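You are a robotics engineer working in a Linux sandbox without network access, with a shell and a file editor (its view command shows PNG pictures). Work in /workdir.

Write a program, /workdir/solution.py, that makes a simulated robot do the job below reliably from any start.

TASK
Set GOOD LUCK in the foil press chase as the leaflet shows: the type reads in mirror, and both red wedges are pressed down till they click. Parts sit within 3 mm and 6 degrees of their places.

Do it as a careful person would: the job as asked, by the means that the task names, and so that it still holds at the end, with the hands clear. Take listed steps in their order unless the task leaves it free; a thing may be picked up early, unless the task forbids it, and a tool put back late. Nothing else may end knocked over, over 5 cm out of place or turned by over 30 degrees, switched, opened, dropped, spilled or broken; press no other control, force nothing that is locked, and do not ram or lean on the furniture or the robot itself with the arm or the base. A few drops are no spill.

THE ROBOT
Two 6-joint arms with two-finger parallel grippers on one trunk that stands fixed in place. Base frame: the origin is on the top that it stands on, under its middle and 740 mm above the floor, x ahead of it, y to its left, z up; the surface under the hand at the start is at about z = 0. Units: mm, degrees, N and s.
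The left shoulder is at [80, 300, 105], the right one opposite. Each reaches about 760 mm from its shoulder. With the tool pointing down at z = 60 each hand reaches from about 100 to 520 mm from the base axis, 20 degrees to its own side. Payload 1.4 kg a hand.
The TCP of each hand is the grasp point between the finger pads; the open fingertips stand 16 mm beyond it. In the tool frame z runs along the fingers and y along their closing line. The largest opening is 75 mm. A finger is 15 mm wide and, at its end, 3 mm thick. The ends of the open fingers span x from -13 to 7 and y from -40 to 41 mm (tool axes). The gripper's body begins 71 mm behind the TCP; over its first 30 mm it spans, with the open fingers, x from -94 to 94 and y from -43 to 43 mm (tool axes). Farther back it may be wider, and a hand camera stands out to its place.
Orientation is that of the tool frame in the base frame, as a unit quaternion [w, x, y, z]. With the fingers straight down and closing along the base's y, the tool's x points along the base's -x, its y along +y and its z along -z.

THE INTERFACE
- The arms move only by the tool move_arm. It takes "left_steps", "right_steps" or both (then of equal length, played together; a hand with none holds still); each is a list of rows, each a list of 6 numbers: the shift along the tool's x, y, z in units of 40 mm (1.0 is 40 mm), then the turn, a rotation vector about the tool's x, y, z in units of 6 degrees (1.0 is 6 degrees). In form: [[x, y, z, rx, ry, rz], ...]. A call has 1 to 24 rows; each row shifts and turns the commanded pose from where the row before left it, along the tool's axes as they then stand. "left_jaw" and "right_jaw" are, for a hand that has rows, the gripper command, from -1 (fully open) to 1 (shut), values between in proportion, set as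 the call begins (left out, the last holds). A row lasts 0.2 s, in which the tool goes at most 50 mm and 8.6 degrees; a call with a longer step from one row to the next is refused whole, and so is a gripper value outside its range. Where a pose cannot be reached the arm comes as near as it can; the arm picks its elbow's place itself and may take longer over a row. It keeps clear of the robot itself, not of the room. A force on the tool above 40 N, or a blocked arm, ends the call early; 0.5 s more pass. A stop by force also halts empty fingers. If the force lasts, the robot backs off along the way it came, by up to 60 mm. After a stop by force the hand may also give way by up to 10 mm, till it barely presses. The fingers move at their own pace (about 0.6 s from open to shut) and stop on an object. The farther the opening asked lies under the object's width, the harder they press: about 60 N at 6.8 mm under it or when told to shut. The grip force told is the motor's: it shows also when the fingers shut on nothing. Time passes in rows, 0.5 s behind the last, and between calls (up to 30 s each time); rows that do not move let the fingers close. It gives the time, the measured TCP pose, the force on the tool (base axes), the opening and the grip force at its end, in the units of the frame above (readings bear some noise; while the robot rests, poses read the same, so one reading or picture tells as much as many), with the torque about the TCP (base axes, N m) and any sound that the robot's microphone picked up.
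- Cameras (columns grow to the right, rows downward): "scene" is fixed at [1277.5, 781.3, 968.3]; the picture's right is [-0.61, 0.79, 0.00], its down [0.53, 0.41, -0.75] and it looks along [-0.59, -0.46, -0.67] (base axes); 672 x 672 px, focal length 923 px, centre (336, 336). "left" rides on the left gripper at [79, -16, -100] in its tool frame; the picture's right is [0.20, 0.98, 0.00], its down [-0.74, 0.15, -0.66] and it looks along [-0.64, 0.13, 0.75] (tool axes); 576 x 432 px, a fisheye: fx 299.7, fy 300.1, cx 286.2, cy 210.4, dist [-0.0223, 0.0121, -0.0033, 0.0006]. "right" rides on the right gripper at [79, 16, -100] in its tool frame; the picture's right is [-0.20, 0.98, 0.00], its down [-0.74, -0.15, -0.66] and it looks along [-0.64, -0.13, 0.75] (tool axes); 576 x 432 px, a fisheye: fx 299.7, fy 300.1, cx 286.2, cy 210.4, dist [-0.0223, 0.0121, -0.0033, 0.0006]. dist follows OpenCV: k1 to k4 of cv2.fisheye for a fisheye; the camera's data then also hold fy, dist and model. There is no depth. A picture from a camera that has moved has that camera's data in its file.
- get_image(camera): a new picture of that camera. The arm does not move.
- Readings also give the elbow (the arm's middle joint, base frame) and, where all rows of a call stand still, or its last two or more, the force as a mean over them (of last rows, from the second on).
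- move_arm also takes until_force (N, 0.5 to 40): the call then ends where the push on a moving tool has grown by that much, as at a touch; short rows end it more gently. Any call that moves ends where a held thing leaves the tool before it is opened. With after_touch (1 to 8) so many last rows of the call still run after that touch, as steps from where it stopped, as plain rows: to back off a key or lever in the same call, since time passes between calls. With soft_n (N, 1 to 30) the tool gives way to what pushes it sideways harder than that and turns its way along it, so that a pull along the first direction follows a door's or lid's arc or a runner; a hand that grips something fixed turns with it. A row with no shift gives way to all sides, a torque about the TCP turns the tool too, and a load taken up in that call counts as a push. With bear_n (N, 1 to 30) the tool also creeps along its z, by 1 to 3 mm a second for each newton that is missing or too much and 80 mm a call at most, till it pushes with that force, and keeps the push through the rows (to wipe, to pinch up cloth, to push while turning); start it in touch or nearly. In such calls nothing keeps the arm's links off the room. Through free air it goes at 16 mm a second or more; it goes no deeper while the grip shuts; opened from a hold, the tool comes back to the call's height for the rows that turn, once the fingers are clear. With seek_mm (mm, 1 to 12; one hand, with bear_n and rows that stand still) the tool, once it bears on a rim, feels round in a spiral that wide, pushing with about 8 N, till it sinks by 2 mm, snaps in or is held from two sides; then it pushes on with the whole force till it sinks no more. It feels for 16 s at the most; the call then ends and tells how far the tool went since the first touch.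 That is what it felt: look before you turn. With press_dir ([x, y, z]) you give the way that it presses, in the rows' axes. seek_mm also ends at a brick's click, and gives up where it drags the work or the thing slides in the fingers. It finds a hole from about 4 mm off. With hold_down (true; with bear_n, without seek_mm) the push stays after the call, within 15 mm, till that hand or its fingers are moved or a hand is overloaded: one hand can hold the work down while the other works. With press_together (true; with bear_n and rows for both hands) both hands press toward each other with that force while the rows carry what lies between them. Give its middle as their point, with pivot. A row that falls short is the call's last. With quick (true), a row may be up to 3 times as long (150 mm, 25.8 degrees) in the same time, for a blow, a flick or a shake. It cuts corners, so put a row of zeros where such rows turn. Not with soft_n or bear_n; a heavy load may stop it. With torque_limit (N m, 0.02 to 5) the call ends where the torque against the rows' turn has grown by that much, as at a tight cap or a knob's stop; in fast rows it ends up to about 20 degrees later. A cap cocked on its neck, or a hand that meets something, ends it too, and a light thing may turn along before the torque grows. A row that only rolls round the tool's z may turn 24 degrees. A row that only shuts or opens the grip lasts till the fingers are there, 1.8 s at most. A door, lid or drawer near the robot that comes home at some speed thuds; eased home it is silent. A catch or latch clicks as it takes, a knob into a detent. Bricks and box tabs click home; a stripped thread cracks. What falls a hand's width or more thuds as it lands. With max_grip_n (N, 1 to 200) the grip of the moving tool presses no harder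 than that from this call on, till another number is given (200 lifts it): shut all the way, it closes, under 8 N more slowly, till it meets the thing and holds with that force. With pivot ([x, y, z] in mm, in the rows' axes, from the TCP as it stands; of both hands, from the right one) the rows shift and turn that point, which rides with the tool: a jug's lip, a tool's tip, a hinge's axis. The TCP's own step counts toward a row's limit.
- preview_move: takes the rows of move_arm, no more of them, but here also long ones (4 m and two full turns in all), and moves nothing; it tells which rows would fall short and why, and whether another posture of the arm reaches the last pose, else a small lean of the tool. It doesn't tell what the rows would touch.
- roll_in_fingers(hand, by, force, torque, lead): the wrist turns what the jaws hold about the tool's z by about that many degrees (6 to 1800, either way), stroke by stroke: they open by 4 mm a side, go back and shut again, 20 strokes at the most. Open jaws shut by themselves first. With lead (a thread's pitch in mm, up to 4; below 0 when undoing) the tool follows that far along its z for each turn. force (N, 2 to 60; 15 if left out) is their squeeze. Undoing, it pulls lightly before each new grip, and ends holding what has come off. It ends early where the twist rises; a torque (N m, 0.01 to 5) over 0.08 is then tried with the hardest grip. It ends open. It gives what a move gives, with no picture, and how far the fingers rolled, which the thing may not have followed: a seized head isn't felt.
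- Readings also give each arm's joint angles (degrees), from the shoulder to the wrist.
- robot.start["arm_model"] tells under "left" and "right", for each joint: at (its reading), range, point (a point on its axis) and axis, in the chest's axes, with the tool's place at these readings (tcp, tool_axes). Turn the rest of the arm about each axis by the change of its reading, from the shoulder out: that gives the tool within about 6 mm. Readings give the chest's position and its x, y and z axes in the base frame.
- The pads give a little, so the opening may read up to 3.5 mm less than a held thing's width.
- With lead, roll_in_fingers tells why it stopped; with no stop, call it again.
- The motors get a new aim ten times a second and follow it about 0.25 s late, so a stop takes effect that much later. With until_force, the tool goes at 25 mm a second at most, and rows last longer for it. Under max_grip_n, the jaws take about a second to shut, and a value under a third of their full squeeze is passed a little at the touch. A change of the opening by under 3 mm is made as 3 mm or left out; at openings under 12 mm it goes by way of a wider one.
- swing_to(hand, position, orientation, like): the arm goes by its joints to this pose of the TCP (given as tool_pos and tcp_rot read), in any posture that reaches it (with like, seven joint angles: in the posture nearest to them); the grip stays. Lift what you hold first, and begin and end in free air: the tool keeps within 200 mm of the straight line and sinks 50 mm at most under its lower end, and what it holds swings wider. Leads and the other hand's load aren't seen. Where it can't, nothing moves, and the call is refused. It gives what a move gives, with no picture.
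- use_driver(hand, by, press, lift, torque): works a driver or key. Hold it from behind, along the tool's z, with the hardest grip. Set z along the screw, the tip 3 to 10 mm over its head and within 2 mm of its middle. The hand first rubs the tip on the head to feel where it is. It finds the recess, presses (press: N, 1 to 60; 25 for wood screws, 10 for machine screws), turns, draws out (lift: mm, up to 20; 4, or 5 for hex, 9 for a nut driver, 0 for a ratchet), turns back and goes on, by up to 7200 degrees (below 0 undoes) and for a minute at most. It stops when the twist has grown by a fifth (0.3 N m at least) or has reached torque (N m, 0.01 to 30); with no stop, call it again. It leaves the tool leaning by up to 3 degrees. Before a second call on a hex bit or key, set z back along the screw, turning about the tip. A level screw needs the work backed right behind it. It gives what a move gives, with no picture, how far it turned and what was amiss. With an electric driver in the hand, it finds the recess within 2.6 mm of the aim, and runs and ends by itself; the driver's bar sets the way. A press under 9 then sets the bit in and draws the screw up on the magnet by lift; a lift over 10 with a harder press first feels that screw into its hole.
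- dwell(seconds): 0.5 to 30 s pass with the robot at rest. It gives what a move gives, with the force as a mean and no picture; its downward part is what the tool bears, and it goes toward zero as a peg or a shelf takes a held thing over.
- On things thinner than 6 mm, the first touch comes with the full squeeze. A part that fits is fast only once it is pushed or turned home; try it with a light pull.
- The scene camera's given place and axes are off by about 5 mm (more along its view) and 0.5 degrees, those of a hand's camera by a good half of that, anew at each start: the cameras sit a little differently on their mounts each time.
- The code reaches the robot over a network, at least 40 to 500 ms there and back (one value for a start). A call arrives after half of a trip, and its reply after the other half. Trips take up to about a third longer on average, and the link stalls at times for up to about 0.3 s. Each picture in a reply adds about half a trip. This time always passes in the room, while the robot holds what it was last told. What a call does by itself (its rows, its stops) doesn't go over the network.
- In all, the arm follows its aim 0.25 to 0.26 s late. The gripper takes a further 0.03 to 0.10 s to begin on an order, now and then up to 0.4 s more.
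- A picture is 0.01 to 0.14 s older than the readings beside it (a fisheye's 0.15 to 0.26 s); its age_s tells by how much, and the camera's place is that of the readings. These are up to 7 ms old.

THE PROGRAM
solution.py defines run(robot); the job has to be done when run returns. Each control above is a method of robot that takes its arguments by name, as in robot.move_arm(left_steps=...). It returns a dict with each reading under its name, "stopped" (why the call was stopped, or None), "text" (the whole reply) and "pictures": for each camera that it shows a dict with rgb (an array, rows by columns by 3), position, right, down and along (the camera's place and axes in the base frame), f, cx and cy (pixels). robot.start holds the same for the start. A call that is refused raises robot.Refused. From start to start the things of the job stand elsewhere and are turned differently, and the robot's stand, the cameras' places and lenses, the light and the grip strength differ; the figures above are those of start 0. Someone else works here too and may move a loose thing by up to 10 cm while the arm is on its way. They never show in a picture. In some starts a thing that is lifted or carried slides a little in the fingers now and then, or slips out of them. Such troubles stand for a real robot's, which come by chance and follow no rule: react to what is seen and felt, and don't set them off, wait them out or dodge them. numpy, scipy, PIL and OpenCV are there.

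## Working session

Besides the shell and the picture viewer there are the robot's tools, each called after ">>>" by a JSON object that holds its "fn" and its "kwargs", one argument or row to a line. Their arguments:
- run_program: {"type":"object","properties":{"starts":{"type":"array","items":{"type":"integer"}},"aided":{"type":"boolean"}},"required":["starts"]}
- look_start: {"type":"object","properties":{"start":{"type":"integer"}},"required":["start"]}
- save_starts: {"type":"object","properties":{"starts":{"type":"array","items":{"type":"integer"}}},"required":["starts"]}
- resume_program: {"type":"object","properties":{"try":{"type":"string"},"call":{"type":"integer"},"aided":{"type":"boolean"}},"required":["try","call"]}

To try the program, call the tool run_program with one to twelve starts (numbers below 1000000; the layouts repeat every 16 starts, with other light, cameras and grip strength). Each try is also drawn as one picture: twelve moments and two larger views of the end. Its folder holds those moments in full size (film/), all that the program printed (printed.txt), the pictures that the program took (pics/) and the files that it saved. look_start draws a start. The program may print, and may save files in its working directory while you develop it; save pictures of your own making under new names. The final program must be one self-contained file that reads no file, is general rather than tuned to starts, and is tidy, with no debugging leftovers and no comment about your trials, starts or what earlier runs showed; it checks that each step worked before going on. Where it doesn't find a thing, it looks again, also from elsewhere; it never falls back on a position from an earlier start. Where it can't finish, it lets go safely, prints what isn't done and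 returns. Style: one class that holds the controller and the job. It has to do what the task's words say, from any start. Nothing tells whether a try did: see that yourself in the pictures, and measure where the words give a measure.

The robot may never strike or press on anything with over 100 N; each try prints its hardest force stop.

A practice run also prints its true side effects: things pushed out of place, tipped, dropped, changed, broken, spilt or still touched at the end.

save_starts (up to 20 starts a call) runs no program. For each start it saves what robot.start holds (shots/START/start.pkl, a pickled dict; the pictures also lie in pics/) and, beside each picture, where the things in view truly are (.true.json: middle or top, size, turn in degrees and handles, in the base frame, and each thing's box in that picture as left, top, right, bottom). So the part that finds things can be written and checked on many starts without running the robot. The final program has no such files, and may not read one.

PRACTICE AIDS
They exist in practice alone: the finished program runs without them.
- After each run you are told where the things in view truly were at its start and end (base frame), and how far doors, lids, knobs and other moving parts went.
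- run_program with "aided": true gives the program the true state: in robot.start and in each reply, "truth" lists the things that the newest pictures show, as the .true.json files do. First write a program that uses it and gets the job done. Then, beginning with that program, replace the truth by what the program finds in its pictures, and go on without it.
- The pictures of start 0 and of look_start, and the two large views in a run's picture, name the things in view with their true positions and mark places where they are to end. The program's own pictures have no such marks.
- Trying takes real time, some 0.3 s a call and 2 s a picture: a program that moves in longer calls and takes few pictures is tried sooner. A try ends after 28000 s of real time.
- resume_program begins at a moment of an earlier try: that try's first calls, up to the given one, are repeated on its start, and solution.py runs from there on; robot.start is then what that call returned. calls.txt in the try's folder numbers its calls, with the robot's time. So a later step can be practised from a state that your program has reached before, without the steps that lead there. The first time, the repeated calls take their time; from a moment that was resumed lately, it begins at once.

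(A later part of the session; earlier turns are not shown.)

```bash
cd /workdir && cat src/e_state.py
```

```text
class TypeSetter:
    """Keeps a map of the bench, works the arms and sets the type."""

    def __init__(self, robot):
        self.robot, self.reply = robot, robot.start
        self.mishaps = (RuntimeError, LookupError, ValueError, cv2.error, robot.Refused)
        self.command = {hand: self.reading(hand) for hand in SIDE}
        self.joints = {hand: solve(hand, self.command[hand]) for hand in SIDE}
        self.pictured = dict(self.joints)
        self.mount = dict(MOUNT)
        self.jaw = {hand: self.reply[hand + "_opening"] for hand in SIDE}
        self.held = {hand: None for hand in SIDE}
        self.barred, self.dead_ends = {hand: [] for hand in SIDE}, {hand: [] for hand in SIDE}
        self.swings = {hand: [] for hand in SIDE}
        self.chase = self.leaflet = None
        self.parts, self.views, self.last_seen, self.clicks, self.misses = [], {}, {}, 0, 0
        self.outlook, self.stands, self.scanned, self.working = {}, [], np.zeros(len(BENCH), bool), None
        self.random = np.random.default_rng(0)
        # One Kalman filter holds the errors of the arms and of the scene camera, and the things' places.
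        self.state, self.covariance = np.zeros(0), np.zeros((0, 0))
        self.slots = {hand: self.add_states(ERROR_MEANS, ERROR_SIZES) for hand in SIDE}
        self.slots["scene"] = self.add_states(np.zeros(6), [5, 5, 12, 0.5, 0.5, 0.5])
        for hand in SIDE:
            self.learn(lambda errors: true_frames(hand, self.joints[hand], errors)[3, :3, 3], self.slots[hand],
                       self.command[hand][:3, 3], 5 ** 2 * np.eye(3))

    # ------------------------------------------------------------ the map

    def add_states(self, values, sizes):
        slots = len(self.state) + np.arange(len(values))
        self.state = np.r_[self.state, values]
        self.covariance = np.pad(self.covariance, (0, len(values)))
        self.covariance[slots, slots] = np.square(sizes)
        return slots

    def learn(self, predict, slots, measured, noise, limit=np.inf):
        """Takes in a measurement, unless it surprises by more than the limit."""
        state, across = self.state, self.covariance[:, slots]
        for _ in range(3):
            value, jacobian = slopes(predict, state[slots])
            news = measured - value + jacobian @ (state - self.state)[slots]
            weight = np.linalg.inv(jacobian @ across[slots] @ jacobian.T + noise)
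            state = self.state + across @ jacobian.T @ weight @ news
        if news @ weight @ news > limit:
            return False
        self.state = state
        self.covariance = self.covariance - across @ jacobian.T @ weight @ jacobian @ across.T
        return True

    def loosen(self, hand):
        """The joints' play is known the less, the farther they have turned since the last picture."""
        slots = self.slots[hand][PLAY]
        kept = np.exp(-np.abs(self.joints[hand] - self.pictured[hand]) / 6 - 0.03)
        self.state[slots] *= kept
        self.covariance[slots] *= kept[:, None]
        self.covariance[:, slots] *= kept
        self.covariance[slots, slots] += (1 - kept ** 2) * ERROR_SIZES[PLAY] ** 2
        self.pictured[hand] = self.joints[hand]

    def errors(self, hand):
        return self.state[self.slots[hand]]

    def reading(self, hand):
        w, x, y, z = self.reply[hand + "_tcp_rot"]
        pose = shift(*self.reply[hand + "_tool_pos"])
        pose[:3, :3] = Rotation.from_quat([x, y, z, w]).as_matrix()
        return pose

    def tool(self, hand):
        """Where the tool truly is."""
        return true_frames(hand, self.joints[hand], self.errors(hand))[3]

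    def new_thing(self, name, shape, pose):
        thing = Record(name=name, shape=shape, slots=self.add_states(np.zeros(3), np.zeros(3)), seen=None, seat=None,
                       clicked=False)
        self.lay(thing, pose)
        return thing

    def lay(self, thing, pose, doubt=100.0):
        """Notes that a thing lies on the bench at about this pose."""
        thing.where, thing.sure = "bench", False
        thing.face, self.state[thing.slots] = place_of(thing.shape, pose)
        self.covariance[thing.slots] = self.covariance[:, thing.slots] = 0
        self.covariance[thing.slots, thing.slots] = doubt ** 2

    def knows(self, part):
        return any(part is other for other in self.parts)

    def forget(self, part):
        self.last_seen[part.name] = self.middle_of(part)
        self.parts = [other for other in self.parts if other is not part]
        self.held = {hand: None if held is part else held for hand, held in self.held.items()}

    def pose_of(self, thing):
        if thing.where == "bench":
            return lying(thing.shape, thing.face, self.state[thing.slots])
        return (self.pose_of(self.chase) if thing.where == "chase" else self.tool(thing.where)) @ thing.local

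    def middle_of(self, thing):
        return carry(self.pose_of(thing), thing.shape.middle)

    # ------------------------------------------------------------ looking

    def camera_pose(self, view, errors):
        if view.camera == "scene":
            return view.read @ twist(errors)
        return true_frames(view.camera, view.joints, errors)[3] @ self.mount[view.camera]

    def take_view(self, camera, picture=None):
        view = self.views[camera] = make_view(picture or self.robot.get_image(camera=camera)["pictures"][camera])
        view.camera, view.read = camera, view.pose
        if camera in SIDE:
            view.joints = self.joints[camera] = solve(camera, view.read @ invert(MOUNT[camera]))
            view.fingers = fingers_shape(self.reply[camera + "_opening"])
            self.loosen(camera)
        self.aim(view)
        for hand in SIDE:
            if hand != camera:
                frames = true_frames(hand, self.joints[hand], self.errors(hand))
                cover_balls(view, arm_balls(frames, hand_balls(hand, self.jaw[hand])))
        return view

    def aim(self, view):
        """Gives a view the camera's pose as it is now known, and what stands in its way."""
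        view.pose = self.camera_pose(view, self.state[self.slots[view.camera]])
        view.blockers = [(np.eye(4), POLE[:1] + TURRETS)]
        if view.camera in SIDE:
            view.blockers.append((view.pose @ invert(self.mount[view.camera]), view.fingers.solids))

    def neighbours(self, thing, point):
        things = [part for part in self.parts if part.name != "block"] + [self.chase, self.leaflet]
        return [(self.pose_of(other), other.shape.solids) for other in things if other and other is not thing
                and (other.shape.kind == "leaflet" or np.linalg.norm((self.middle_of(other) - point)[:2]) < 200)]

    def hidden_by_leaflet(self, camera, points, margin):
        if not self.leaflet:
            return np.zeros(len(points), bool)
        back = invert(self.pose_of(self.leaflet))
        return is_hidden(carry(back, camera[:3, 3]), carry(back, points), LEAFLET.solids, margin)

    def find_fingers(self, view):
        """Finds how the camera sits on the gripper, from the outline of the fingers."""
        hand = view.camera
        tool = view.pose @ invert(MOUNT[hand])
        poses = [shift(*depth * view.pose[:3, 2]) @ tool for depth in range(-9, 10, 3)]
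        fit = best_fit(view, view.fingers, poses, 9, (3, 3, 4, 0.25, 0.25, 0.25), (), tool)
        if fit and fit.quality > 0.7:
            self.mount[hand] = invert(fit.pose) @ view.pose
            self.aim(view)
            self.outlook[hand] = cv2.erode(view.clear & 1 - silhouette(view, fit.pose, view.fingers.solids),
                                           np.ones((31, 31)), borderValue=0)

    def note(self, view, thing, fit, limit=np.inf):
        """Learns from where a view shows a thing on the bench."""
        seen_from, middle = view.pose, carry(fit.pose, thing.shape.middle)
        sight = np.r_[middle - view.pose[:3, 3], 0, 0, 0]
        range_error, sizes = {"chase": (0.001, [0.1] * 3 + [0.08] * 3), "leaflet": (0.01, [2] * 3 + [0.7] * 3),
                              "bar": (0.03, [0.7] * 3 + [3, 3, 0.5])}.get(thing.shape.kind, (0.015, [0.4] * 3 + [3, 3, 1]))
        noise = fit.covariance + np.diag(np.square(sizes)) + range_error ** 2 * np.outer(sight, sight)

        def miss(values):
            pose = seen_from @ invert(self.camera_pose(view, values[:-3])) @ lying(thing.shape, thing.face, values[-3:])
            return untwist(about(-middle, pose @ invert(fit.pose)))

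        taken = self.learn(miss, np.r_[self.slots[view.camera], thing.slots], np.zeros(6), noise, limit)
        self.aim(view)
        return taken

    def doubt(self, view, thing):
        """How far a thing may show from where it is expected: three shifts and three turns."""
        slots = np.r_[self.slots[view.camera], thing.slots]
        middle, back = self.middle_of(thing), invert(self.pose_of(thing))

        def miss(values):
            pose = view.pose @ invert(self.camera_pose(view, values[:-3])) @ lying(thing.shape, thing.face, values[-3:])
            return untwist(about(-middle, pose @ back))

        jacobian = slopes(miss, self.state[slots])[1]
        return np.sqrt(np.diag(jacobian @ self.covariance[np.ix_(slots, slots)] @ jacobian.T))

    def track(self, view, thing, sought=False):
        """Looks for a thing where it was. A part that is plainly gone is struck off the map."""
        pose, shape, middle = self.pose_of(thing), thing.shape, self.middle_of(thing)
        others = self.neighbours(thing, middle)
        edges = visible_edges(view, shape, pose, others)
        is_part = shape.kind not in ("chase", "leaflet")
        if edges.share < (0.6 if is_part and not sought else 0.25) or (is_part and not sought and not in_range(view, middle)):
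            return
        doubt = self.doubt(view, thing)
        turns = np.arange(-1, 1.01, 0.25) * 2.5 * doubt[5] if doubt[5] > 1 else [0]
        poses = [about(middle, turn(Z, angle)) @ pose for angle in turns]
        fit = thing.name != "block" and best_fit(view, shape, poses, 3 * doubt[:3].max() + 3,
                                                 2 * doubt + [2, 2, 2, 0.5, 0.5, 3], others, pose)
        plain = (edges.share > 0.9 and in_range(view, middle) and (sought or is_close(view, middle) or not thing.sure)
                 and not is_shaded(view, pose, shape, 90 if shape.kind == "spacer" else 25))
        close = plain and is_close(view, middle)
        if fit and close and not thing.sure and shape.kind in ("wedge", "spacer"):
            _, rival = recognise(view, shape.kind, middle, others) or (None, None)
            if likelier(fit, rival) is rival and gap(fit.pose, rival.pose)[1] > 15:
                fit = rival
                self.lay(thing, fit.pose)
        if fit and (shape.kind != "type" or thing.face or not plain or reads_as(view, thing.name, fit.pose)):
            if not self.note(view, thing, fit, 30 if is_part else 80) and is_part:
                self.lay(thing, fit.pose)
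                self.note(view, thing, fit)
            thing.seen, thing.sure = view, thing.sure or close
        elif is_part and plain:
            self.forget(thing)

    def covers(self, view):
        """What a view is known to show, but for the chase."""
        return [(np.eye(4), PLATES)] + [(self.pose_of(thing), thing.shape.solids) for thing in self.parts + [self.leaflet]
                                        if thing and (thing.where != "bench" or thing.seen is view or thing is self.leaflet)]

    def add_part(self, view, name, fit, instead=()):
        """Puts a part on the map, in the stead of others and of the unknown blocks at its place."""
        part, chase = self.new_thing(name, SHAPES[name], fit.pose), self.pose_of(self.chase)
        self.parts = [old for old in self.parts if all(old is not other for other in instead) and not (
            old.name == "block" and np.linalg.norm(self.middle_of(old) - self.middle_of(part)) < 25)] + [part]
        part.seen, part.sure = view, fit.share > 0.9 and is_close(view, self.middle_of(part))
        if is_level(part.shape, fit.pose) and distance(self.middle_of(part)[None] * [1, 1, 0], [(chase, CHASE.solids)]) > 0.1:
            self.note(view, part, fit)
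        else:
            part.where, part.local = "chase", invert(chase) @ fit.pose
        return part

    def discover(self, view):
        """Adds the parts on the bench that a view shows and the map lacks; what it can't tell is an unknown block."""
        for kind, point in find_spots(view, self.covers(view) + [(self.pose_of(self.chase), CHASE.solids)]):
            around = [part for part in self.parts if part.where not in SIDE
                      and np.linalg.norm(self.middle_of(part) - point) < (75 if kind == "bar" else 20)]
            near = [part for part in around if part.where == "bench" and part.shape.kind == kind and part.name != "block"]
            if (any(part.seen is view or part.sure and not is_close(view, point) for part in near)
                    or kind in ("spacer", "bar") and self.hidden_by_leaflet(view.pose, point[None], 10)):
                continue
            others = self.neighbours(near[0] if near else None, point)
            found = recognise(view, kind, point, others)
            if found and found[1].share > 0.8:
                self.add_part(view, *found, near)
            elif kind in ("type", "wedge") and not around:
                self.parts.append(self.new_thing("block", SHAPES["block"], shift(*point[:2])))
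                self.lay(self.parts[-1], shift(*point[:2]), 5)

    def find_fallen(self, view, name):
        """Adds a missing part that a view shows toppled, or on the chase."""
        chase, covers = (self.pose_of(self.chase), CHASE.solids), self.covers(view)
        spots = find_spots(view, covers + [chase]) + find_spots(view, covers + [(chase[0], LABEL)] * (name == "spacer"), chase)
        fits = [fit_fallen(view, name, point, self.neighbours(None, point)) for kind, point in spots
                if kind == SHAPES[name].kind and is_close(view, point)]
        fits = [fit for fit in fits if fit]
        if fits:
            self.add_part(view, name, max(fits, key=lambda fit: fit.worth))

    def find_held(self, view, thorough):
        """Measures how a held part sits between the fingers."""
        part, tool = self.held[view.camera], view.pose @ invert(self.mount[view.camera])
        others, last = self.neighbours(part, tool[:3, 3]), tool @ part.local
        poses = [tool @ about(PAD * Z, turn(Y, angle)) @ part.local for angle in range(-12, 13, 4)]
        fit = not thorough and best_fit(view, part.shape, [last], 3, (1.5, 0.5, 1, 0.5, 1, 0.5), others, last, axes=tool)
        fit = fit or best_fit(view, part.shape, poses, 4, (3, 0.5, 1.5, 0.5, 4, 0.5), others, tool @ part.grip,
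                              axes=tool, least=0.4)
        if thorough and (part.name == "bar" or not fit and part.name != "spacer"):
            alongs = range(-24, 25, 8) if part.name == "bar" else (0,)
            poses = [tool @ shift(z=slide) @ about(PAD * Z, turn(Y, angle)) @ part.local @ shift(along)
                     for angle, slide, along in product(range(-42, 43, 6), (0, 6), alongs)]
            rival = best_fit(view, part.shape, poses, 10 if len(alongs) == 1 else 5, (6, 0.5, 6, 0.5, 12, 0.5), (),
                             tries=6, axes=tool)
            if likelier(fit, rival) is not fit:
                fit, part.grip = rival, invert(tool) @ rival.pose
        if fit:
            part.local, part.seen = invert(tool) @ fit.pose, view

    def find_seated(self, view, part, sought):
        """Measures how a part lies in the chase. One that was seen in its seat can only have slid along the row."""
        chase, pose = self.pose_of(self.chase), self.pose_of(part)
        others = self.neighbours(part, pose[:3, 3])
        rest = pose if part.seat is None else chase @ shift(self.offset(part, part.seat)[0]) @ part.seat @ self.facing(part, pose)
        if visible_edges(view, part.shape, rest, others).share < 0.25 or not in_range(view, pose[:3, 3]):
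            return
        poses = [pose] + [shift(*along * chase[:3, 0]) @ rest for along in (0, -3, 3, -6, 6, -9) if part.seat is not None]
        spread = (3, 3, 3, 4, 4, 4) if part.seat is None else (6, 2, 2.5, 5, 5, 5) if sought else (6, 1, 0.5, 1, 1, 2)
        fit = best_fit(view, part.shape, poses, 6 if part.seat is None else 3, spread, others, rest, axes=chase,
                       least=0.3 if part.name == "bar" else 0.45)
        if fit:
            part.local, part.seen = invert(chase) @ fit.pose, view

    def look(self, hand, thorough=True, sought=None):
        """Takes a picture with a hand's camera and brings the map up to date."""
        view = self.take_view(hand)
        if self.held[hand]:
            self.find_held(view, thorough)
        self.track(view, self.chase)
        if sought:
            (self.track if sought.where == "bench" else self.find_seated)(view, sought, True)
        if thorough:
            if self.leaflet:
                self.track(view, self.leaflet)
            for part in sorted(self.parts, key=lambda part: np.linalg.norm(self.middle_of(part) - view.pose[:3, 3])):
                if part.where == "bench" and part is not sought:
                    self.track(view, part)
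                elif part.where == "chase" and part is not sought and self.chase.seen is view:
                    self.find_seated(view, part, part.seen is None)
            self.discover(view)
            self.scanned |= self.shown(hand, self.tool(hand)) > 0.3
        return view
```

```bash
cd /workdir && cat src/f_motion.py src/g_plan.py
```

```text
    # ------------------------------------------------------------ moving

    def take_reply(self, reply):
        self.reply = reply
        self.joints = {hand: solve(hand, self.reading(hand)) for hand in SIDE}
        self.clicks += "snap" in reply.get("heard", "")

    def send(self, hand, poses, step=40.0, rest=1, **options):
        """Leads the commanded pose through these poses, given as they read. Tells why it stopped, if it did."""
        path = [self.command[hand]]
        for pose in poses:
            start, whole = path[-1], untwist(invert(path[-1]) @ pose)
            count = int(max(np.linalg.norm(whole[:3]) / step, np.linalg.norm(whole[3:]) / min(8, step / 2))) + 1
            path += [start @ twist(whole * (i + 1) / count) for i in range(count)]
        path += [path[-1]] * rest
        for first in range(0, len(path) - 1, 24):
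            piece = path[first:first + 25]
            self.take_reply(self.robot.move_arm(**{hand + "_steps": rows_between(piece)}, **options))
            self.command[hand] = self.reading(hand) if self.reply["stopped"] else piece[-1]
            part = self.held[hand]
            if part and not self.grips(hand, part.width):
                self.forget(part)
                raise RuntimeError(f"the {part.name} slipped out of the fingers")
            if self.reply["stopped"]:
                break
        return self.reply["stopped"]

    def grips(self, hand, width):
        return -4.5 < self.reply[hand + "_opening"] - width < 3

    def arrived(self, hand):
        """Whether a hand in free air has followed its command. The command is known only as a sum of
        rows, so it is drawn towards the reading each time."""
        length, angle = gap(self.command[hand], self.reading(hand))
        followed = length < 10 and angle < 3
        lag = untwist(invert(self.command[hand]) @ self.reading(hand))
        self.command[hand] = self.command[hand] @ twist(lag * (0.5 if followed else 1))
        return followed and not self.reply["stopped"]

    def set_jaw(self, hand, opening):
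        self.send(hand, [], rest=1, **{hand + "_jaw": float(1 - 2 * opening / WIDEST)})
        self.jaw[hand] = self.reply[hand + "_opening"]

    def read_as(self, hand, pose, force):
        """The command that brings the tool truly to this pose, and has it push there with this force."""
        joints = joints_to_read(hand, pose, self.errors(hand))
        if leeway(joints) < -1:
            raise RuntimeError("out of reach")
        return arm_frames(hand, pushing(hand, joints, force))[3]

    def room(self, hand, without=None, parked=False):
        """What an arm has to keep clear of, each with its margin."""
        other = OTHER[hand]
        joints = joints_to_read(other, aimed(other, *PARKED), self.errors(other)) if parked else self.joints[other]
        balls = arm_balls(true_frames(other, joints, self.errors(other)), hand_balls(other, WIDEST)[:25])
        sideways = [self.middle_of(part)[1] for part in self.parts if part.name != "block"] + [0]
        walls = [(0, 0, 1, -1.5), (1, 0, 0, 110), (0, -1, 0, max(480, max(sideways) + 170)),
                 (0, 1, 0, max(480, 170 - min(sideways)))]
        planes = [np.tile(wall, (10, 1)) for wall in walls]
        groups = [(np.eye(4), POLE + TURRETS, 12), (np.eye(4), PLATES, 0)]
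        for thing in self.parts + [self.chase, self.leaflet]:
            if thing and thing is not without and thing.where not in SIDE:
                margin = {"chase": 0.8, "leaflet": 12}.get(thing.shape.kind, 2.5 if thing.where == "bench" else 0.6)
                groups.append((self.pose_of(thing), thing.shape.solids, margin))
        for pose, solids, margin in groups:
            planes += [np.resize(body.planes, (10, 4)) @ invert(pose) - [0, 0, 0, margin] for body in solids]
        return Record(planes=np.array(planes), balls=balls + [0, 0, 0, 24 if parked else 14])

    def clearance_at(self, hand, joints, tool_balls, room):
        """How far an arm keeps from the room, from its own upper arm and from the postures that are barred."""
        frames = true_frames(hand, joints, self.errors(hand))
        x, y, z, radius = carry_balls(invert(frames[0]) @ frames[3], tool_balls).T
        own = np.linalg.norm([x, y, z - z.clip(0, UPPER_ARM)], axis=0) - 0.5 * radius - 45
        barred = [4 * (np.linalg.norm((joints - posture) * [1, 1, 1, 0.7, 0.5, 0.3]) - 4) for posture in self.barred[hand]]
        return min(clearance(arm_balls(frames, tool_balls)[1:], room), own.min(), *barred)

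    def bar(self, hand, pose):
        self.barred[hand].append(joints_to_read(hand, pose, self.errors(hand)))

    def is_cut_off(self, hand, joints):
        """Whether an arm has never swung this far, and has twice found no way to about here."""
        swing, had = joints[..., 0], self.swings[hand] + [self.joints[hand][0]]
        return (((swing < min(had) - 5) | (swing > max(had) + 5))
                & (sum(np.abs(swing - end) < 35 for end in self.dead_ends[hand]) > 1))

    def allows(self, hand, path):
        """Asks the robot whether it would follow these joint angles near its own body; bars what it would not."""
        poses = [self.command[hand]] + [arm_frames(hand, joints)[3] for joints in path]
        if not any(is_cramped(hand, joints) for joints in path):
            return True
        kept = np.unique(np.linspace(0, len(path), 25).round().astype(int))
        text = self.robot.preview_move(**{hand + "_steps": rows_between([poses[i] for i in kept])})["text"]
        short = re.search(r"fall short: row (\d+)", text)
        if short:
            self.barred[hand].append(path[kept[int(short[1])] - 1])
        return not short

    def sweep(self, hand, start, goal):
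        """Joint angles from start to goal, a row apart, along which the tool's height changes evenly."""
        ends = [arm_frames(hand, joints)[3] for joints in (start, goal)]
        length, angle = gap(*ends)
        count = int(max(length / 30, angle / 7, np.abs(goal - start).max() / 7)) + 1
        path = []
        for share in np.linspace(0, 1, count + 1)[1:]:
            joints = start + share * (goal - start)
            pose = arm_frames(hand, joints)[3]
            pose[2, 3] = (1 - share) * ends[0][2, 3] + share * ends[1][2, 3]
            path.append(solve(hand, pose) if leeway(solve(hand, pose)) > 2 else joints)
        return path

    def find_path(self, hand, goal):
        """A free way from here to a pose, as joint angles. Where there is none, it raises a LookupError."""
        balls, room, errors = hand_balls(hand, max(self.jaw[hand], 25)), self.room(hand), self.errors(hand)
        if self.held[hand]:
            corners = self.held[hand].shape.solids[0].corners
            points = np.unique([a + share * (b - a) for a in corners for b in corners[:2] for share in (0, 0.3, 0.7)], axis=0)
            balls = np.r_[balls, carry_balls(self.held[hand].local, np.c_[points, np.zeros(len(points))])]
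        here = self.tool(hand)
        stops = [here, goal] + [above(pose, height) for pose in (here, goal) for height in (20, 50)]
        stops += [shift(*turn(Z, angle)[:3, 0] * 60) @ here for angle in range(0, 360, 45) if here[2, 3] > 80]
        swings = [self.joints[hand][0], solve(hand, goal)[0]]
        stops += [aimed(hand, self.random.uniform(min(swings) - 20, max(swings) + 20), *self.random.uniform(
            (170, 80, -110, -20), (400, 170, 110, 20))) for _ in range(70)]
        nodes = joints_to_read(hand, np.array(stops), errors)
        nodes[0] = self.joints[hand]
        if leeway(nodes[1]) < 0:
            raise LookupError("out of reach")
        if any(np.abs(nodes[1] - posture).max() < 2 for posture in self.barred[hand]):
            raise LookupError("the robot's body is in the way")
        spare = [self.clearance_at(hand, joints, balls, room) if i < 2 or leeway(joints) > 3 else -1
                 for i, joints in enumerate(nodes)]
        kept = [i for i in range(len(nodes)) if i < 2 or spare[i] > 8]
        lengths = np.linalg.norm((nodes[kept, None] - nodes[kept]) * [1.5, 1.5, 1.2, 1, 1, 0.6], axis=-1) + 3
        legs = {}
        for _ in range(400):
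            total, before = dijkstra(lengths, indices=1, return_predecessors=True)
            if not np.isfinite(total[0]):
                break
            chain = [0]
            while chain[-1] != 1:
                chain.append(before[chain[-1]])
            for a, b in zip(chain, chain[1:]):
                if (a, b) not in legs:
                    legs[a, b] = self.sweep(hand, nodes[kept[a]], nodes[kept[b]])
                    wanted = np.minimum(7, spare[kept[a]] - 1 + 10 * np.arange(len(legs[a, b])))
                    if any(self.clearance_at(hand, joints, balls, room) < least
                           for joints, least in zip(legs[a, b][:-1], wanted)):
                        lengths[a, b] = lengths[b, a] = 0
                        break
            else:
                return [joints for leg in zip(chain, chain[1:]) for joints in legs[leg]]
        if spare[1] < 15:
            self.bar(hand, goal)
        if min(spare[:2]) > 5 and not self.held[hand]:
            self.dead_ends[hand].append(nodes[1][0])
        raise LookupError("no free way")

    def travel(self, hand, goal, opening=None):
        """Takes a hand through free air to a pose; the other one is parked first, if it can be."""
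        with suppress(LookupError):
            self.park(OTHER[hand])
        self.working = hand
        self.drive(hand, goal, opening)

    def park(self, hand):
        if gap(self.tool(hand), aimed(hand, *PARKED))[0] > 40:
            self.drive(hand, aimed(hand, *PARKED))

    def drive(self, hand, goal, opening=None):
        self.swings[hand].append(self.joints[hand][0])
        paths = (self.find_path(hand, goal) for _ in range(6))
        poses = [arm_frames(hand, joints)[3] for joints in next((path for path in paths if self.allows(hand, path)), [])]
        if not poses:
            raise LookupError("the robot's body is in the way")
        stopped = self.send(hand, poses, 48, rest=2)
        if not self.arrived(hand):
            raise RuntimeError(stopped or "the arm fell short")
        if opening is not None and abs(opening - self.jaw[hand]) > 2:
            self.set_jaw(hand, opening)

    # ------------------------------------------------------------ searching

    def shown(self, hand, tool):
        """How well the hand's camera would show each point of the bench from this pose, from 0 to 1."""
        view = Record(**{**vars(self.views[hand]), "pose": tool @ self.mount[hand]})
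        eye = view.pose[:3, 3]
        clear = sample(self.outlook[hand], pixels_of(view, np.eye(4), BENCH)[None], cv2.INTER_NEAREST)[0] > 0
        clear &= in_range(view, BENCH) & ~is_hidden(eye, BENCH, POLE[:1] + TURRETS, 5)
        clear &= ~self.hidden_by_leaflet(view.pose, BENCH, 5)
        return clear * ((420 - np.linalg.norm(BENCH - eye, axis=1)) / 160).clip(0, 1)

    def survey(self, is_done, centre, spread=220.0, pictures=30, missing=None, side=NONE):
        """Looks over the bench, from the centre outwards and by choice from one side, until is_done() holds."""
        tools = ((hand, aimed(hand, *stand)) for hand in self.outlook for stand in STANDS)
        self.stands = self.stands or [(hand, tool, self.shown(hand, tool)) for hand, tool in tools
                                      if leeway(solve(hand, tool)) > 9]
        stands, wanted = list(self.stands), np.exp(-np.linalg.norm(BENCH - centre, axis=1) / spread)
        while stands and pictures and not is_done():
            doubtful = sum(np.linalg.norm(BENCH - self.middle_of(part), axis=1) < 30
                           for part in self.parts if part.where == "bench" and not part.sure)
            worth = [shown @ (wanted * (1 + 10 * doubtful)) * np.exp(5 * unit((tool @ MOUNT[hand])[:3, 3] - centre) @ side)
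                     / (1 + np.abs(solve(hand, tool) - self.joints[hand]).max() / 200 + 0.5 * (hand != self.working))
                     for hand, tool, shown in stands]
            for index in np.argsort(worth)[::-1]:
                (hand, tool, shown), stands[index] = stands[index], None
                if self.is_free(hand, tool, WIDEST, self.room(hand, parked=True), 15, (0,)):
                    break
            else:
                break
            stands, pictures = [stand for stand in stands if stand], pictures - 1
            try:
                self.travel(hand, tool, WIDEST)
            except self.mishaps:
                continue
            view = self.look(hand)
            if missing and not is_done():
                self.find_fallen(view, missing)
            wanted *= 1 - 0.9 * shown
        return is_done()

    # ------------------------------------------------------------ planning

    def free_spots(self, part):
        """Places on the bench where a part may be put down to be taken afresh."""
        known = np.array([self.middle_of(thing) for thing in self.parts + [self.chase] if thing.name != "block"])
        room = self.room("left", without=part, parked=True)
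        room.planes = room.planes[1:]
        radius = np.linalg.norm(part.shape.size[:2]) / 2 + (10 if part.name == "bar" else 24)
        spots = [spot for spot in BENCH[self.scanned] if np.linalg.norm(known - spot, axis=1).min() < 160
                 and abs(spot[1]) < 390 and clearance(np.r_[spot[:2], 2, radius][None], room) > 0]
        chosen = [self.middle_of(part)] * (part.where == "bench")
        for spot in sorted(spots, key=lambda spot: np.linalg.norm(spot - known[-1])):
            if len(chosen) < 22 and all(np.linalg.norm(other - spot) > 55 for other in chosen):
                chosen.append(spot)
        return chosen

    def is_free(self, hand, tool, opening, room, spare=0.0, heights=(0, 12, LIFT)):
        """Whether an arm keeps clear of everything at this pose and on the way down to it."""
        balls, errors = hand_balls(hand, opening), self.errors(hand)
        return all(self.clearance_at(hand, joints_to_read(hand, above(tool, height), errors), balls, room) > spare
                   for height in heights)

    def would_reach(self, hand, tool):
        """Whether the robot would let a hand come down to this pose."""
        hover, goal = joints_to_read(hand, np.array([above(tool, LIFT), above(tool, -2)]), self.errors(hand))
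        if not is_cramped(hand, goal):
            return True
        with suppress(LookupError):
            self.park(OTHER[hand])
        wide = solve(hand, aimed(hand, min(goal[0], 45), 330, 120))
        if self.allows(hand, np.r_[np.linspace(self.joints[hand], wide, 4)[1:], np.linspace(wide, hover, 5)[1:], [goal]]):
            return True
        self.bar(hand, tool)
        return False

    def hold_costs(self, poses, grasps, usable, least, skew=0):
        """The cost of each hand and grasp at each of a part's poses; infinite where the joints can't."""
        tools = skewed(poses[:, None] @ grasps.poses[usable], skew)
        lean = np.degrees(np.arccos(-tools[..., 2, 2].clip(-1, 1)))
        costs = np.full((len(poses), 2, len(usable)), np.inf)
        for side, hand in enumerate(SIDE):
            low, high = (joints_to_read(hand, at, self.errors(hand)) for at in (tools, above(tools, LIFT)))
            room = np.minimum(leeway(low), leeway(high))
            cost = 6 + grasps.costs[usable] + (lean / 25) ** 2 + (14 - room).clip(0) / 4 + (low[..., 2] - 130).clip(0) / 5
            able = (room >= least) & ~self.is_cut_off(hand, low) & (hand in self.outlook)
            costs[:, side, usable] = np.where(able, cost, np.inf)
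        return costs.reshape(len(poses), -1)

    def plan(self, part, seat, skew=0):
        """The next move that brings a part towards its seat, by way of the bench if need be.

        The part's poses and the holds on it form a graph, in which the cheapest chain is sought."""
        grasps, hands = list_grasps(part.name), list(SIDE)
        rooms = {hand: self.room(hand, part, parked=True) for hand in hands}
        seats = [self.pose_of(self.chase) @ seat @ turn(Z, yaw) for yaw in ((0, 180) if part.name in TWO_WAY else (0,))]
        poses = np.array([self.pose_of(part)] + seats)
        ends = len(poses)

        def hold(column):
            return hands[column // len(grasps.poses)], column % len(grasps.poses)

        @cache
        def fits(row, column, spare=0):
            hand, index = hold(column)
            tool = skewed(poses[row] @ grasps.poses[index], 0 if row else skew)
            opening = grasps.widths[index] + (RELEASE if 0 < row < ends else GAPE + abs(skew) / 2)
            return self.is_free(hand, tool, opening, rooms[hand], spare)

        costs = np.concatenate([self.hold_costs(poses[:1], grasps, grasps.on_face[part.face], 1.5, skew)]
                               + [self.hold_costs(pose[None], grasps, usable, 4) for pose, usable in zip(seats, grasps.seating)])
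        for row, column in np.argwhere(np.isfinite(costs)):
            if not fits(row, column):
                costs[row, column] = np.inf
            elif row and not fits(row, column, 2):
                costs[row, column] += 1.2
        if not np.isfinite(costs[0]).any():
            return None
        costs[0] += self.random.uniform(0, 4 * max(0, self.misses - 1), costs.shape[1])
        if not np.isfinite(costs[0] + costs[1:].min(0)).any():
            faces = sorted({0, part.face} | ({1, 2} if part.face == 5 else set()))
            traits = np.c_[grasps.poses[:, :3, :3].reshape(-1, 9).round(3) + 0.0, grasps.on_face[faces].T,
                           np.isfinite(costs).reshape(2 * ends, -1).T]
            distinct = np.isin(np.arange(len(traits)), np.unique(traits, axis=0, return_index=True)[1])
            for face, spot in product(faces, self.free_spots(part)):
                rests = np.array([lying(part.shape, face, np.r_[spot[:2], yaw]) for yaw in range(0, 360, 15)])
                detour = np.linalg.norm(spot - self.middle_of(self.chase)) / 400
                costs = np.r_[costs, self.hold_costs(rests, grasps, grasps.on_face[face] & distinct, 7) + detour]
                poses = np.r_[poses, rests]
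        links = cheapest_chain(costs, range(1, ends), fits)
        if not links:
            return None
        hand, index = hold(links[0][1])
        return Record(hand=hand, grasp=grasps.poses[index], width=grasps.widths[index], skew=skew,
                      goal=poses[links[1][0]], seats=links[1][0] < ends, count=len(links) // 2)
```

```bash
cd /workdir && cat src/g_plan2.py
```

```text
    def choose(self, name, seat):
        """The part of this name that is easiest to set, or that lies in the way, and its next move if it has one."""
        parts = [part for part in self.loose(name) if part.where == "chase"] or self.loose(name)
        for skew in (0, 15, -15, 30, -30, 42, -42):
            for _ in range(6):
                moves = [(part, self.plan(part, seat, skew)) for part in parts]
                moves = [(part, move) for part, move in moves if move]
                if not moves:
                    break
                part, move = min(moves, key=lambda pair: pair[1].count)
                if all(self.would_reach(move.hand, tool) for tool in (self.grasp_pose(part, move), move.goal @ move.grasp)):
                    return part, move
        return parts[0], None

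    def grasp_pose(self, part, move):
        return skewed(self.pose_of(part) @ move.grasp, move.skew)

    def can_work(self, hand, tool, opening, room, spare=0.0, least=2.0):
        """Whether a hand can come down to a pose, for its joints and for the room."""
        joints = joints_to_read(hand, np.array([tool, above(tool, LIFT)]), self.errors(hand))
        return (hand in self.outlook and leeway(joints).min() > least and not self.is_cut_off(hand, joints[0])
                and self.is_free(hand, tool, opening, room, spare))

    # ------------------------------------------------------------ handling

    def glide(self, hand, *poses, step=8.0, force=NONE):
        """Leads the tool along straight lines through true poses."""
        return self.send(hand, [self.read_as(hand, pose, force) for pose in poses], step)

    def settle(self, hand, pose):
        """Leads the tool to a pose in free air, anew while friction leaves it off. Tells whether it followed."""
        for _ in range(3):
            if gap(self.tool(hand), pose)[0] > 1.6:
                self.glide(hand, pose)
                if not self.arrived(hand):
                    return False
        return True

    def lead(self, part, *poses, **options):
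        """Leads a held part through poses."""
        return self.glide(part.where, *[pose @ invert(part.local) for pose in poses], **options)

    def rise(self, hand):
        self.glide(hand, above(self.tool(hand), LIFT))
        self.arrived(hand)

    def grip(self, part, move):
        """Shuts the fingers on a loose part. Tells whether they have it."""
        hand, opening = move.hand, move.width + GAPE + abs(move.skew) / 2
        planned = self.grasp_pose(part, move)

        def stayed():
            return self.knows(part) and max(gap(planned, self.grasp_pose(part, move))) < 10

        self.travel(hand, above(planned, LIFT), opening)
        if self.look(hand, True, part) is not part.seen and part.where == "chase":
            self.forget(part)
        if stayed() and part.name in TYPE and not part.face and not part.sure:
            self.inspect(part)
            return False
        if not stayed() or not self.can_work(hand, self.grasp_pose(part, move), opening, self.room(hand, part), -2.5, 0):
            return False
        self.glide(hand, self.grasp_pose(part, move))
        if not self.arrived(hand):
            self.bar(hand, planned)
            raise RuntimeError("the hand did not get down")
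        for _ in range(3):
            self.look(hand, False, part)
            if not stayed() or gap(self.tool(hand), self.grasp_pose(part, move))[0] < 1.6:
                break
            self.settle(hand, self.grasp_pose(part, move))
        if stayed():
            self.set_jaw(hand, 0)
        if not stayed() or not self.grips(hand, move.width):
            self.set_jaw(hand, opening)
            self.forget(part)
            self.rise(hand)
            return False
        miss = untwist(invert(self.tool(hand) @ shift(z=PAD)) @ self.grasp_pose(part, move) @ shift(z=PAD))
        part.grip = part.local = about(PAD * Z, twist(miss * [1, 0, 1, 0, 1, 0])) @ invert(move.grasp)
        part.where, part.width, self.held[hand] = hand, move.width, part
        return True

    def bring(self, part, pose):
        """Carries a held part to well above a pose, and looks."""
        self.travel(part.where, above(pose @ invert(part.local), LIFT))
        self.look(part.where)

    def release(self, part, gape):
        hand = part.where
        self.glide(hand, self.tool(hand))
        self.held[hand] = None
        self.set_jaw(hand, part.width + gape)

    def landing(self, part, rest, room, most):
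        """Where to let go of a held part for it to come to this rest: tipped by a little, if the hand needs that."""
        grasp = invert(part.local)
        axis = (rest @ grasp)[:3, 1]
        for angle in (0, 3, -3, 6, -6, 10, -10, 20, -20, 35, -35) if abs(axis[2]) < 0.4 else ():
            pose = tipped(part.shape, rest, axis, angle)
            if abs(angle) <= most and self.can_work(part.where, pose @ grasp, part.width + GAPE, room, -0.7, 1):
                return pose
        return None

    def set_down(self, part, rest, most=10):
        """Puts a held part on the bench."""
        hand = part.where
        pose = self.landing(part, rest, self.room(hand, parked=True), most)
        self.bring(part, rest if pose is None else pose)
        pose = self.landing(part, rest, self.room(hand), most)
        if pose is None:
            raise RuntimeError("no room to put it down")
        self.lead(part, shift(z=8) @ pose)
        self.lead(part, pose, step=4, force=-1.5 * Z)
        self.leave(part, 2 + gap(pose, rest)[1] / 4)

    def leave(self, part, doubt):
        """Lets go of a part that stands on the bench, and looks where it is. A letter that had toppled is read anew."""
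        hand, landed, toppled = part.where, self.pose_of(part), part.name in TYPE and part.face
        self.release(part, GAPE)
        self.lay(part, landed, doubt)
        self.rise(hand)
        if toppled:
            self.forget(part)
        self.look(hand, True, None if toppled else part)

    def put_aside(self, part):
        """Puts a held part down wherever its hand can, upright if it can."""
        hand, room, spots = part.where, self.room(part.where, parked=True), self.free_spots(part)
        now = self.pose_of(part)
        for faces, most in (([0], 6), ([part.face, place_of(part.shape, now)[0]], 10), (range(len(FACES)), 35)):
            rests = [lying(part.shape, face, np.r_[spot[:2], yaw]) for face in faces for spot in spots
                     for yaw in range(0, 360, 30)]
            for rest in sorted(rests, key=lambda rest: sum(gap(now, rest))):
                pose = self.landing(part, rest, room, most)
                if pose is not None and self.would_reach(hand, pose @ invert(part.local)):
                    return self.set_down(part, rest, most + 5)
        raise RuntimeError(f"no place for the {part.name}")

    def plan_drag(self, part):
        """A slight hold on a part, and a stroke that draws it over the bench towards the chase."""
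        pose, middle = self.pose_of(part), self.middle_of(part)
        inward = unit((self.middle_of(self.chase) - middle) * [1, 1, 0])
        ends = carry(pose, [part.shape.middle + x * X for x in ((-55, 0, 55) if part.name == "bar" else (0,))])
        rooms = {hand: self.room(hand, part, parked=True) for hand in SIDE}
        others = Record(planes=rooms["left"].planes[1:], balls=rooms["left"].balls)
        strokes = [carry(turn(Z, bend), DRAG * inward) for bend in (0, 25, -25, 50, -50, 85, -85)]
        strokes = [stroke for stroke in strokes if clearance(np.array(
            [np.r_[(end + share * stroke)[:2], 5, 17] for end in ends for share in (0.3, 0.65, 1)]), others) > 0]
        for hand in sorted(SIDE, key=lambda hand: np.linalg.norm(middle - ROOT[hand])):
            draws = self.random.uniform(-1, 1, (12000, 7))
            for spread in (0.2, 0.1, 0.05, 0.03, 0.02, 0.02):
                nips = make_nips(part.shape, part.face, draws)
                tools = skewed(pose @ nips.poses, nips.skews)
                room = leeway(joints_to_read(hand, np.array([tools, above(tools, LIFT)]), self.errors(hand))).min(0)
                faults = nips.faults + (1.6 - room).clip(0)
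                if sum(faults == 0) > 1000:
                    break
                best = draws[np.argsort(faults, kind="stable")[:300]]
                draws = self.random.normal(np.tile(best, (40, 1)), spread).clip(-1, 1)
            costs = nips.costs + (10 - room).clip(0) / 4
            for index in sorted(np.nonzero(faults == 0)[0][:1500], key=costs.__getitem__):
                tool, opening = tools[index], nips.widths[index] + GAPE + abs(nips.skews[index]) / 2
                for stroke in strokes if self.can_work(hand, tool, opening, rooms[hand], 0, 1.5) else ():
                    if (all(self.can_work(hand, shift(*share * stroke) @ tool, opening, rooms[hand]) for share in (0.5, 1))
                            and self.would_reach(hand, tool)):
                        return Record(hand=hand, grasp=nips.poses[index], width=nips.widths[index],
                                      skew=nips.skews[index], stroke=stroke)
        self.dead_ends = {hand: [] for hand in SIDE}
        raise RuntimeError("it is out of reach")

    def drag(self, part):
        """Draws a part that no hand can take up to where one can."""
        move = self.plan_drag(part)
        if self.grip(part, move):
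            self.glide(move.hand, shift(*move.stroke + Z) @ self.tool(move.hand))
            self.leave(part, 5)

    # ------------------------------------------------------------ in the chase

    def facing(self, part, pose):
        """Half a turn for a part that serves either way round and points against the chase's x."""
        return turn(Z, 180 * (part.name in TWO_WAY and pose[:3, 0] @ self.pose_of(self.chase)[:3, 0] < 0))

    def offset(self, part, seat):
        """How far a part is from its seat, in the chase's axes."""
        pose = self.pose_of(part)
        return untwist(invert(self.pose_of(self.chase) @ seat) @ pose @ self.facing(part, pose))

    def row_end(self, seat):
        """How far the row of a seat is filled."""
        return min([part.local[0, 3] - part.shape.size[0] / 2 for part in self.parts
                    if part.seat is not None and part.seat[1, 3] == seat[1, 3]], default=POCKET[0])

    def stages(self, part, seat, attempt):
        """A part's way into its seat: the stages that get it between the walls, and those that get it home.

        Each is an offset from the seat (along the row, outwards, up), a roll, pitch and yaw, and a push.
        The part goes in tilted, low edge first, and that edge is led against the wall before it comes level."""
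        depth = RIM - FLOOR
        if part.name == "bar":
            inside, low = -3.0 - attempt, depth - 5 - 2 * attempt
            return [(stage, (0, 0, 0)) for stage in (
                (inside, inside, depth + 3, 8, 3.5, 0), (inside, inside, low + 0.5, 8, 3.5, 0),
                (5, 5, low, 8, 3.5, 0), (4, 1.5, low, 8, 0, 1.2), (3, 3, low - 1, 8, 0, -1.2),
                (0, 0, low - 2, 0, 0, 0), (0, 0, -4 - attempt, 0, 0, 0))], []
        touch, inside = self.row_end(seat) - seat[0, 3] - part.shape.size[0] / 2, -4.0 - attempt / 2
        x = (0.3, -1.2, 1.8)[attempt] if part.name == "wedge" else min(touch, 0) - 4.5 - attempt
        entry = [((x, inside, depth + 4.5, 7, 0, 0), (0, 0, 0)), ((x, inside, depth - 1.5, 7, 0, 0), (0, 0, -2)),
                 ((x, 0.5, depth - 2, 7, 0, 0), (0, 3 + attempt / 2, -2)), ((x, 0, depth - 6, 4, 0, 0), (0, 1, -2.5)),
                 ((x, 0, 0, 0, 0, 0), (0, 0, -2))]
        if part.name == "wedge":
            beside = ((x - 2, inside, depth + 4.5, 7, 0, 0), (0, 0, 0))
            return [beside] + entry + [((0.3, 0, 0, 0, 0, 0), (0, 0, -5))], []
        return entry, [((0, 0, 0, 0, 0, 0), (3, 0, -0.5)), ((0, 0, 0, 0, 0, 0), (1, 0, -1.5))]

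    def enter(self, part, seat, attempt):
        """Leads a held part from above into its seat. Tells whether it got there."""
        hand, side, way = part.where, np.sign(seat[1, 3]) or 1, self.facing(part, self.pose_of(part))
        pivot = np.array([1, side, 0]) * part.shape.size / 2 * (part.name == "bar")
        entry, home = self.stages(part, seat, attempt)

        def pose_at(x, y, z, roll, pitch, yaw):
            tilt = turn(Z, side * yaw) @ turn(Y, pitch) @ turn(X, -side * roll)
            return self.pose_of(self.chase) @ seat @ shift(x, side * y, z) @ about(pivot, tilt) @ way

        def go_through(stages):
            for stage, (along, outwards, up) in stages:
                force = self.pose_of(self.chase)[:3, :3] @ (along, side * outwards, up)
                self.lead(part, pose_at(*stage), step=2.5, force=force)

        self.lead(part, shift(z=13) @ pose_at(*entry[0][0]), pose_at(*entry[0][0]))
        self.arrived(hand)
        self.look(hand, False)
        self.settle(hand, pose_at(*entry[0][0]) @ invert(part.local))
        go_through(entry[1:])
        _, across, up = self.offset(part, seat)[:3]
        if up > (4.5 if part.name == "wedge" else 3.5) or abs(across) > 3:
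            return False
        go_through(home)
        if part.name == "wedge":
            self.press(hand, self.tool(hand))
        return True

    def press(self, hand, pose):
        """Bears down with the tool at a pose, harder and harder, till a click is heard. Then it eases off."""
        clicks = self.clicks
        for force in range(6, PRESS + 10, 3):
            stopped = self.glide(hand, pose, step=4, force=-force * Z)
            strayed = np.linalg.norm((self.tool(hand) - pose)[:3, 3] / (12, 12, 25)) > 1
            if stopped or strayed or self.clicks > clicks or self.reply[hand + "_wrist_force"][2] > PRESS:
                break
        self.glide(hand, shift(z=0 if self.clicks > clicks else 3) @ self.tool(hand), step=6)

    def is_seated(self, part, seat):
        along, across, up, *turns = np.abs(self.offset(part, seat))
        return (along < 7 and across < 2.5 and up < (6.5 if part.name == "wedge" else 5)
                and max(turns) < (12 if part.name == "spacer" else 8))

    def verify(self, parts, pictures):
        """Looks at set parts till each has shown in its seat, and tells whether all did.

        One that shows only out of its seat is loose again; one that doesn't show at all is lost."""
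        shown = set()

        def all_sit():
            for part in parts:
                if part.seen and not self.is_seated(part, part.seat):
                    shown.add(id(part))
                    part.seen = None
            return all(part.seen for part in parts)

        self.survey(all_sit, np.mean([self.middle_of(part) for part in parts], axis=0), 45, pictures)
        for part in parts:
            if not part.seen:
                part.seat = None
                if id(part) not in shown:
                    self.forget(part)
        return all(part.seen for part in parts)

    def insert(self, part, seat, goal):
        """Sets a held part into the chase, and looks whether it sits, unless a click has told so."""
        hand, clicks = part.where, self.clicks
        self.bring(part, goal)
        over = overhang(part.shape, invert(part.local), self.facing(part, goal)[0, 0])
        if (not self.can_work(hand, goal @ invert(part.local), part.width + RELEASE, self.room(hand), -3.5, 0)
                or over > {"wedge": 0.8, "type": 3.5}.get(part.shape.kind, np.inf)):
            raise RuntimeError("it is held awry")
        for attempt in range(3):
            if self.enter(part, seat, attempt):
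                break
            self.rise(hand)
            self.look(hand)
        else:
            raise RuntimeError("it would not go in")
        local = invert(self.pose_of(self.chase)) @ self.pose_of(part)
        self.release(part, RELEASE)
        part.where, part.local, part.face, part.seat, part.seen = "chase", local, 0, seat, None
        self.rise(hand)
        self.look(hand)
        if self.clicks == clicks and not self.verify([part], 4):
            raise RuntimeError("it was not seen in its seat")

    def lock(self, wedge, attempt):
        """Presses a wedge that has not clicked yet on its middle, with one edge of the shut fingertips."""
        room = {hand: self.room(hand, wedge, parked=True) for hand in SIDE}

        def pose_at(yaw, lean):
            top = wedge.seat @ shift(-0.5, (0, 2.5, -2.5)[attempt], wedge.shape.size[2] + 2)
            edge_of_tips = shift(-6 if lean < 0 else 7.5, 0, -TIP)
            return self.pose_of(self.chase) @ top @ turn(Z, yaw) @ turn(Y, lean) @ DOWN @ edge_of_tips

        for least, lean, hand, yaw in product((12, 4), (-20, -30, 20), (self.working, OTHER[self.working]),
                                              (90, -90, 135, -135, 180, 45, -45, 0)):
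            if self.can_work(hand, pose_at(yaw, lean), 0, room[hand], least=least) and self.would_reach(hand, pose_at(yaw, lean)):
                break
        else:
            raise RuntimeError("no hand can press it")
        self.travel(hand, above(pose_at(yaw, lean), 25), 0)
        for height in (10, 4):
            self.look(hand, False)
            self.settle(hand, shift(z=height) @ pose_at(yaw, lean))
        self.glide(hand, pose_at(yaw, lean), step=2.5, force=-3 * Z)
        self.press(hand, self.tool(hand))
        self.rise(hand)
```

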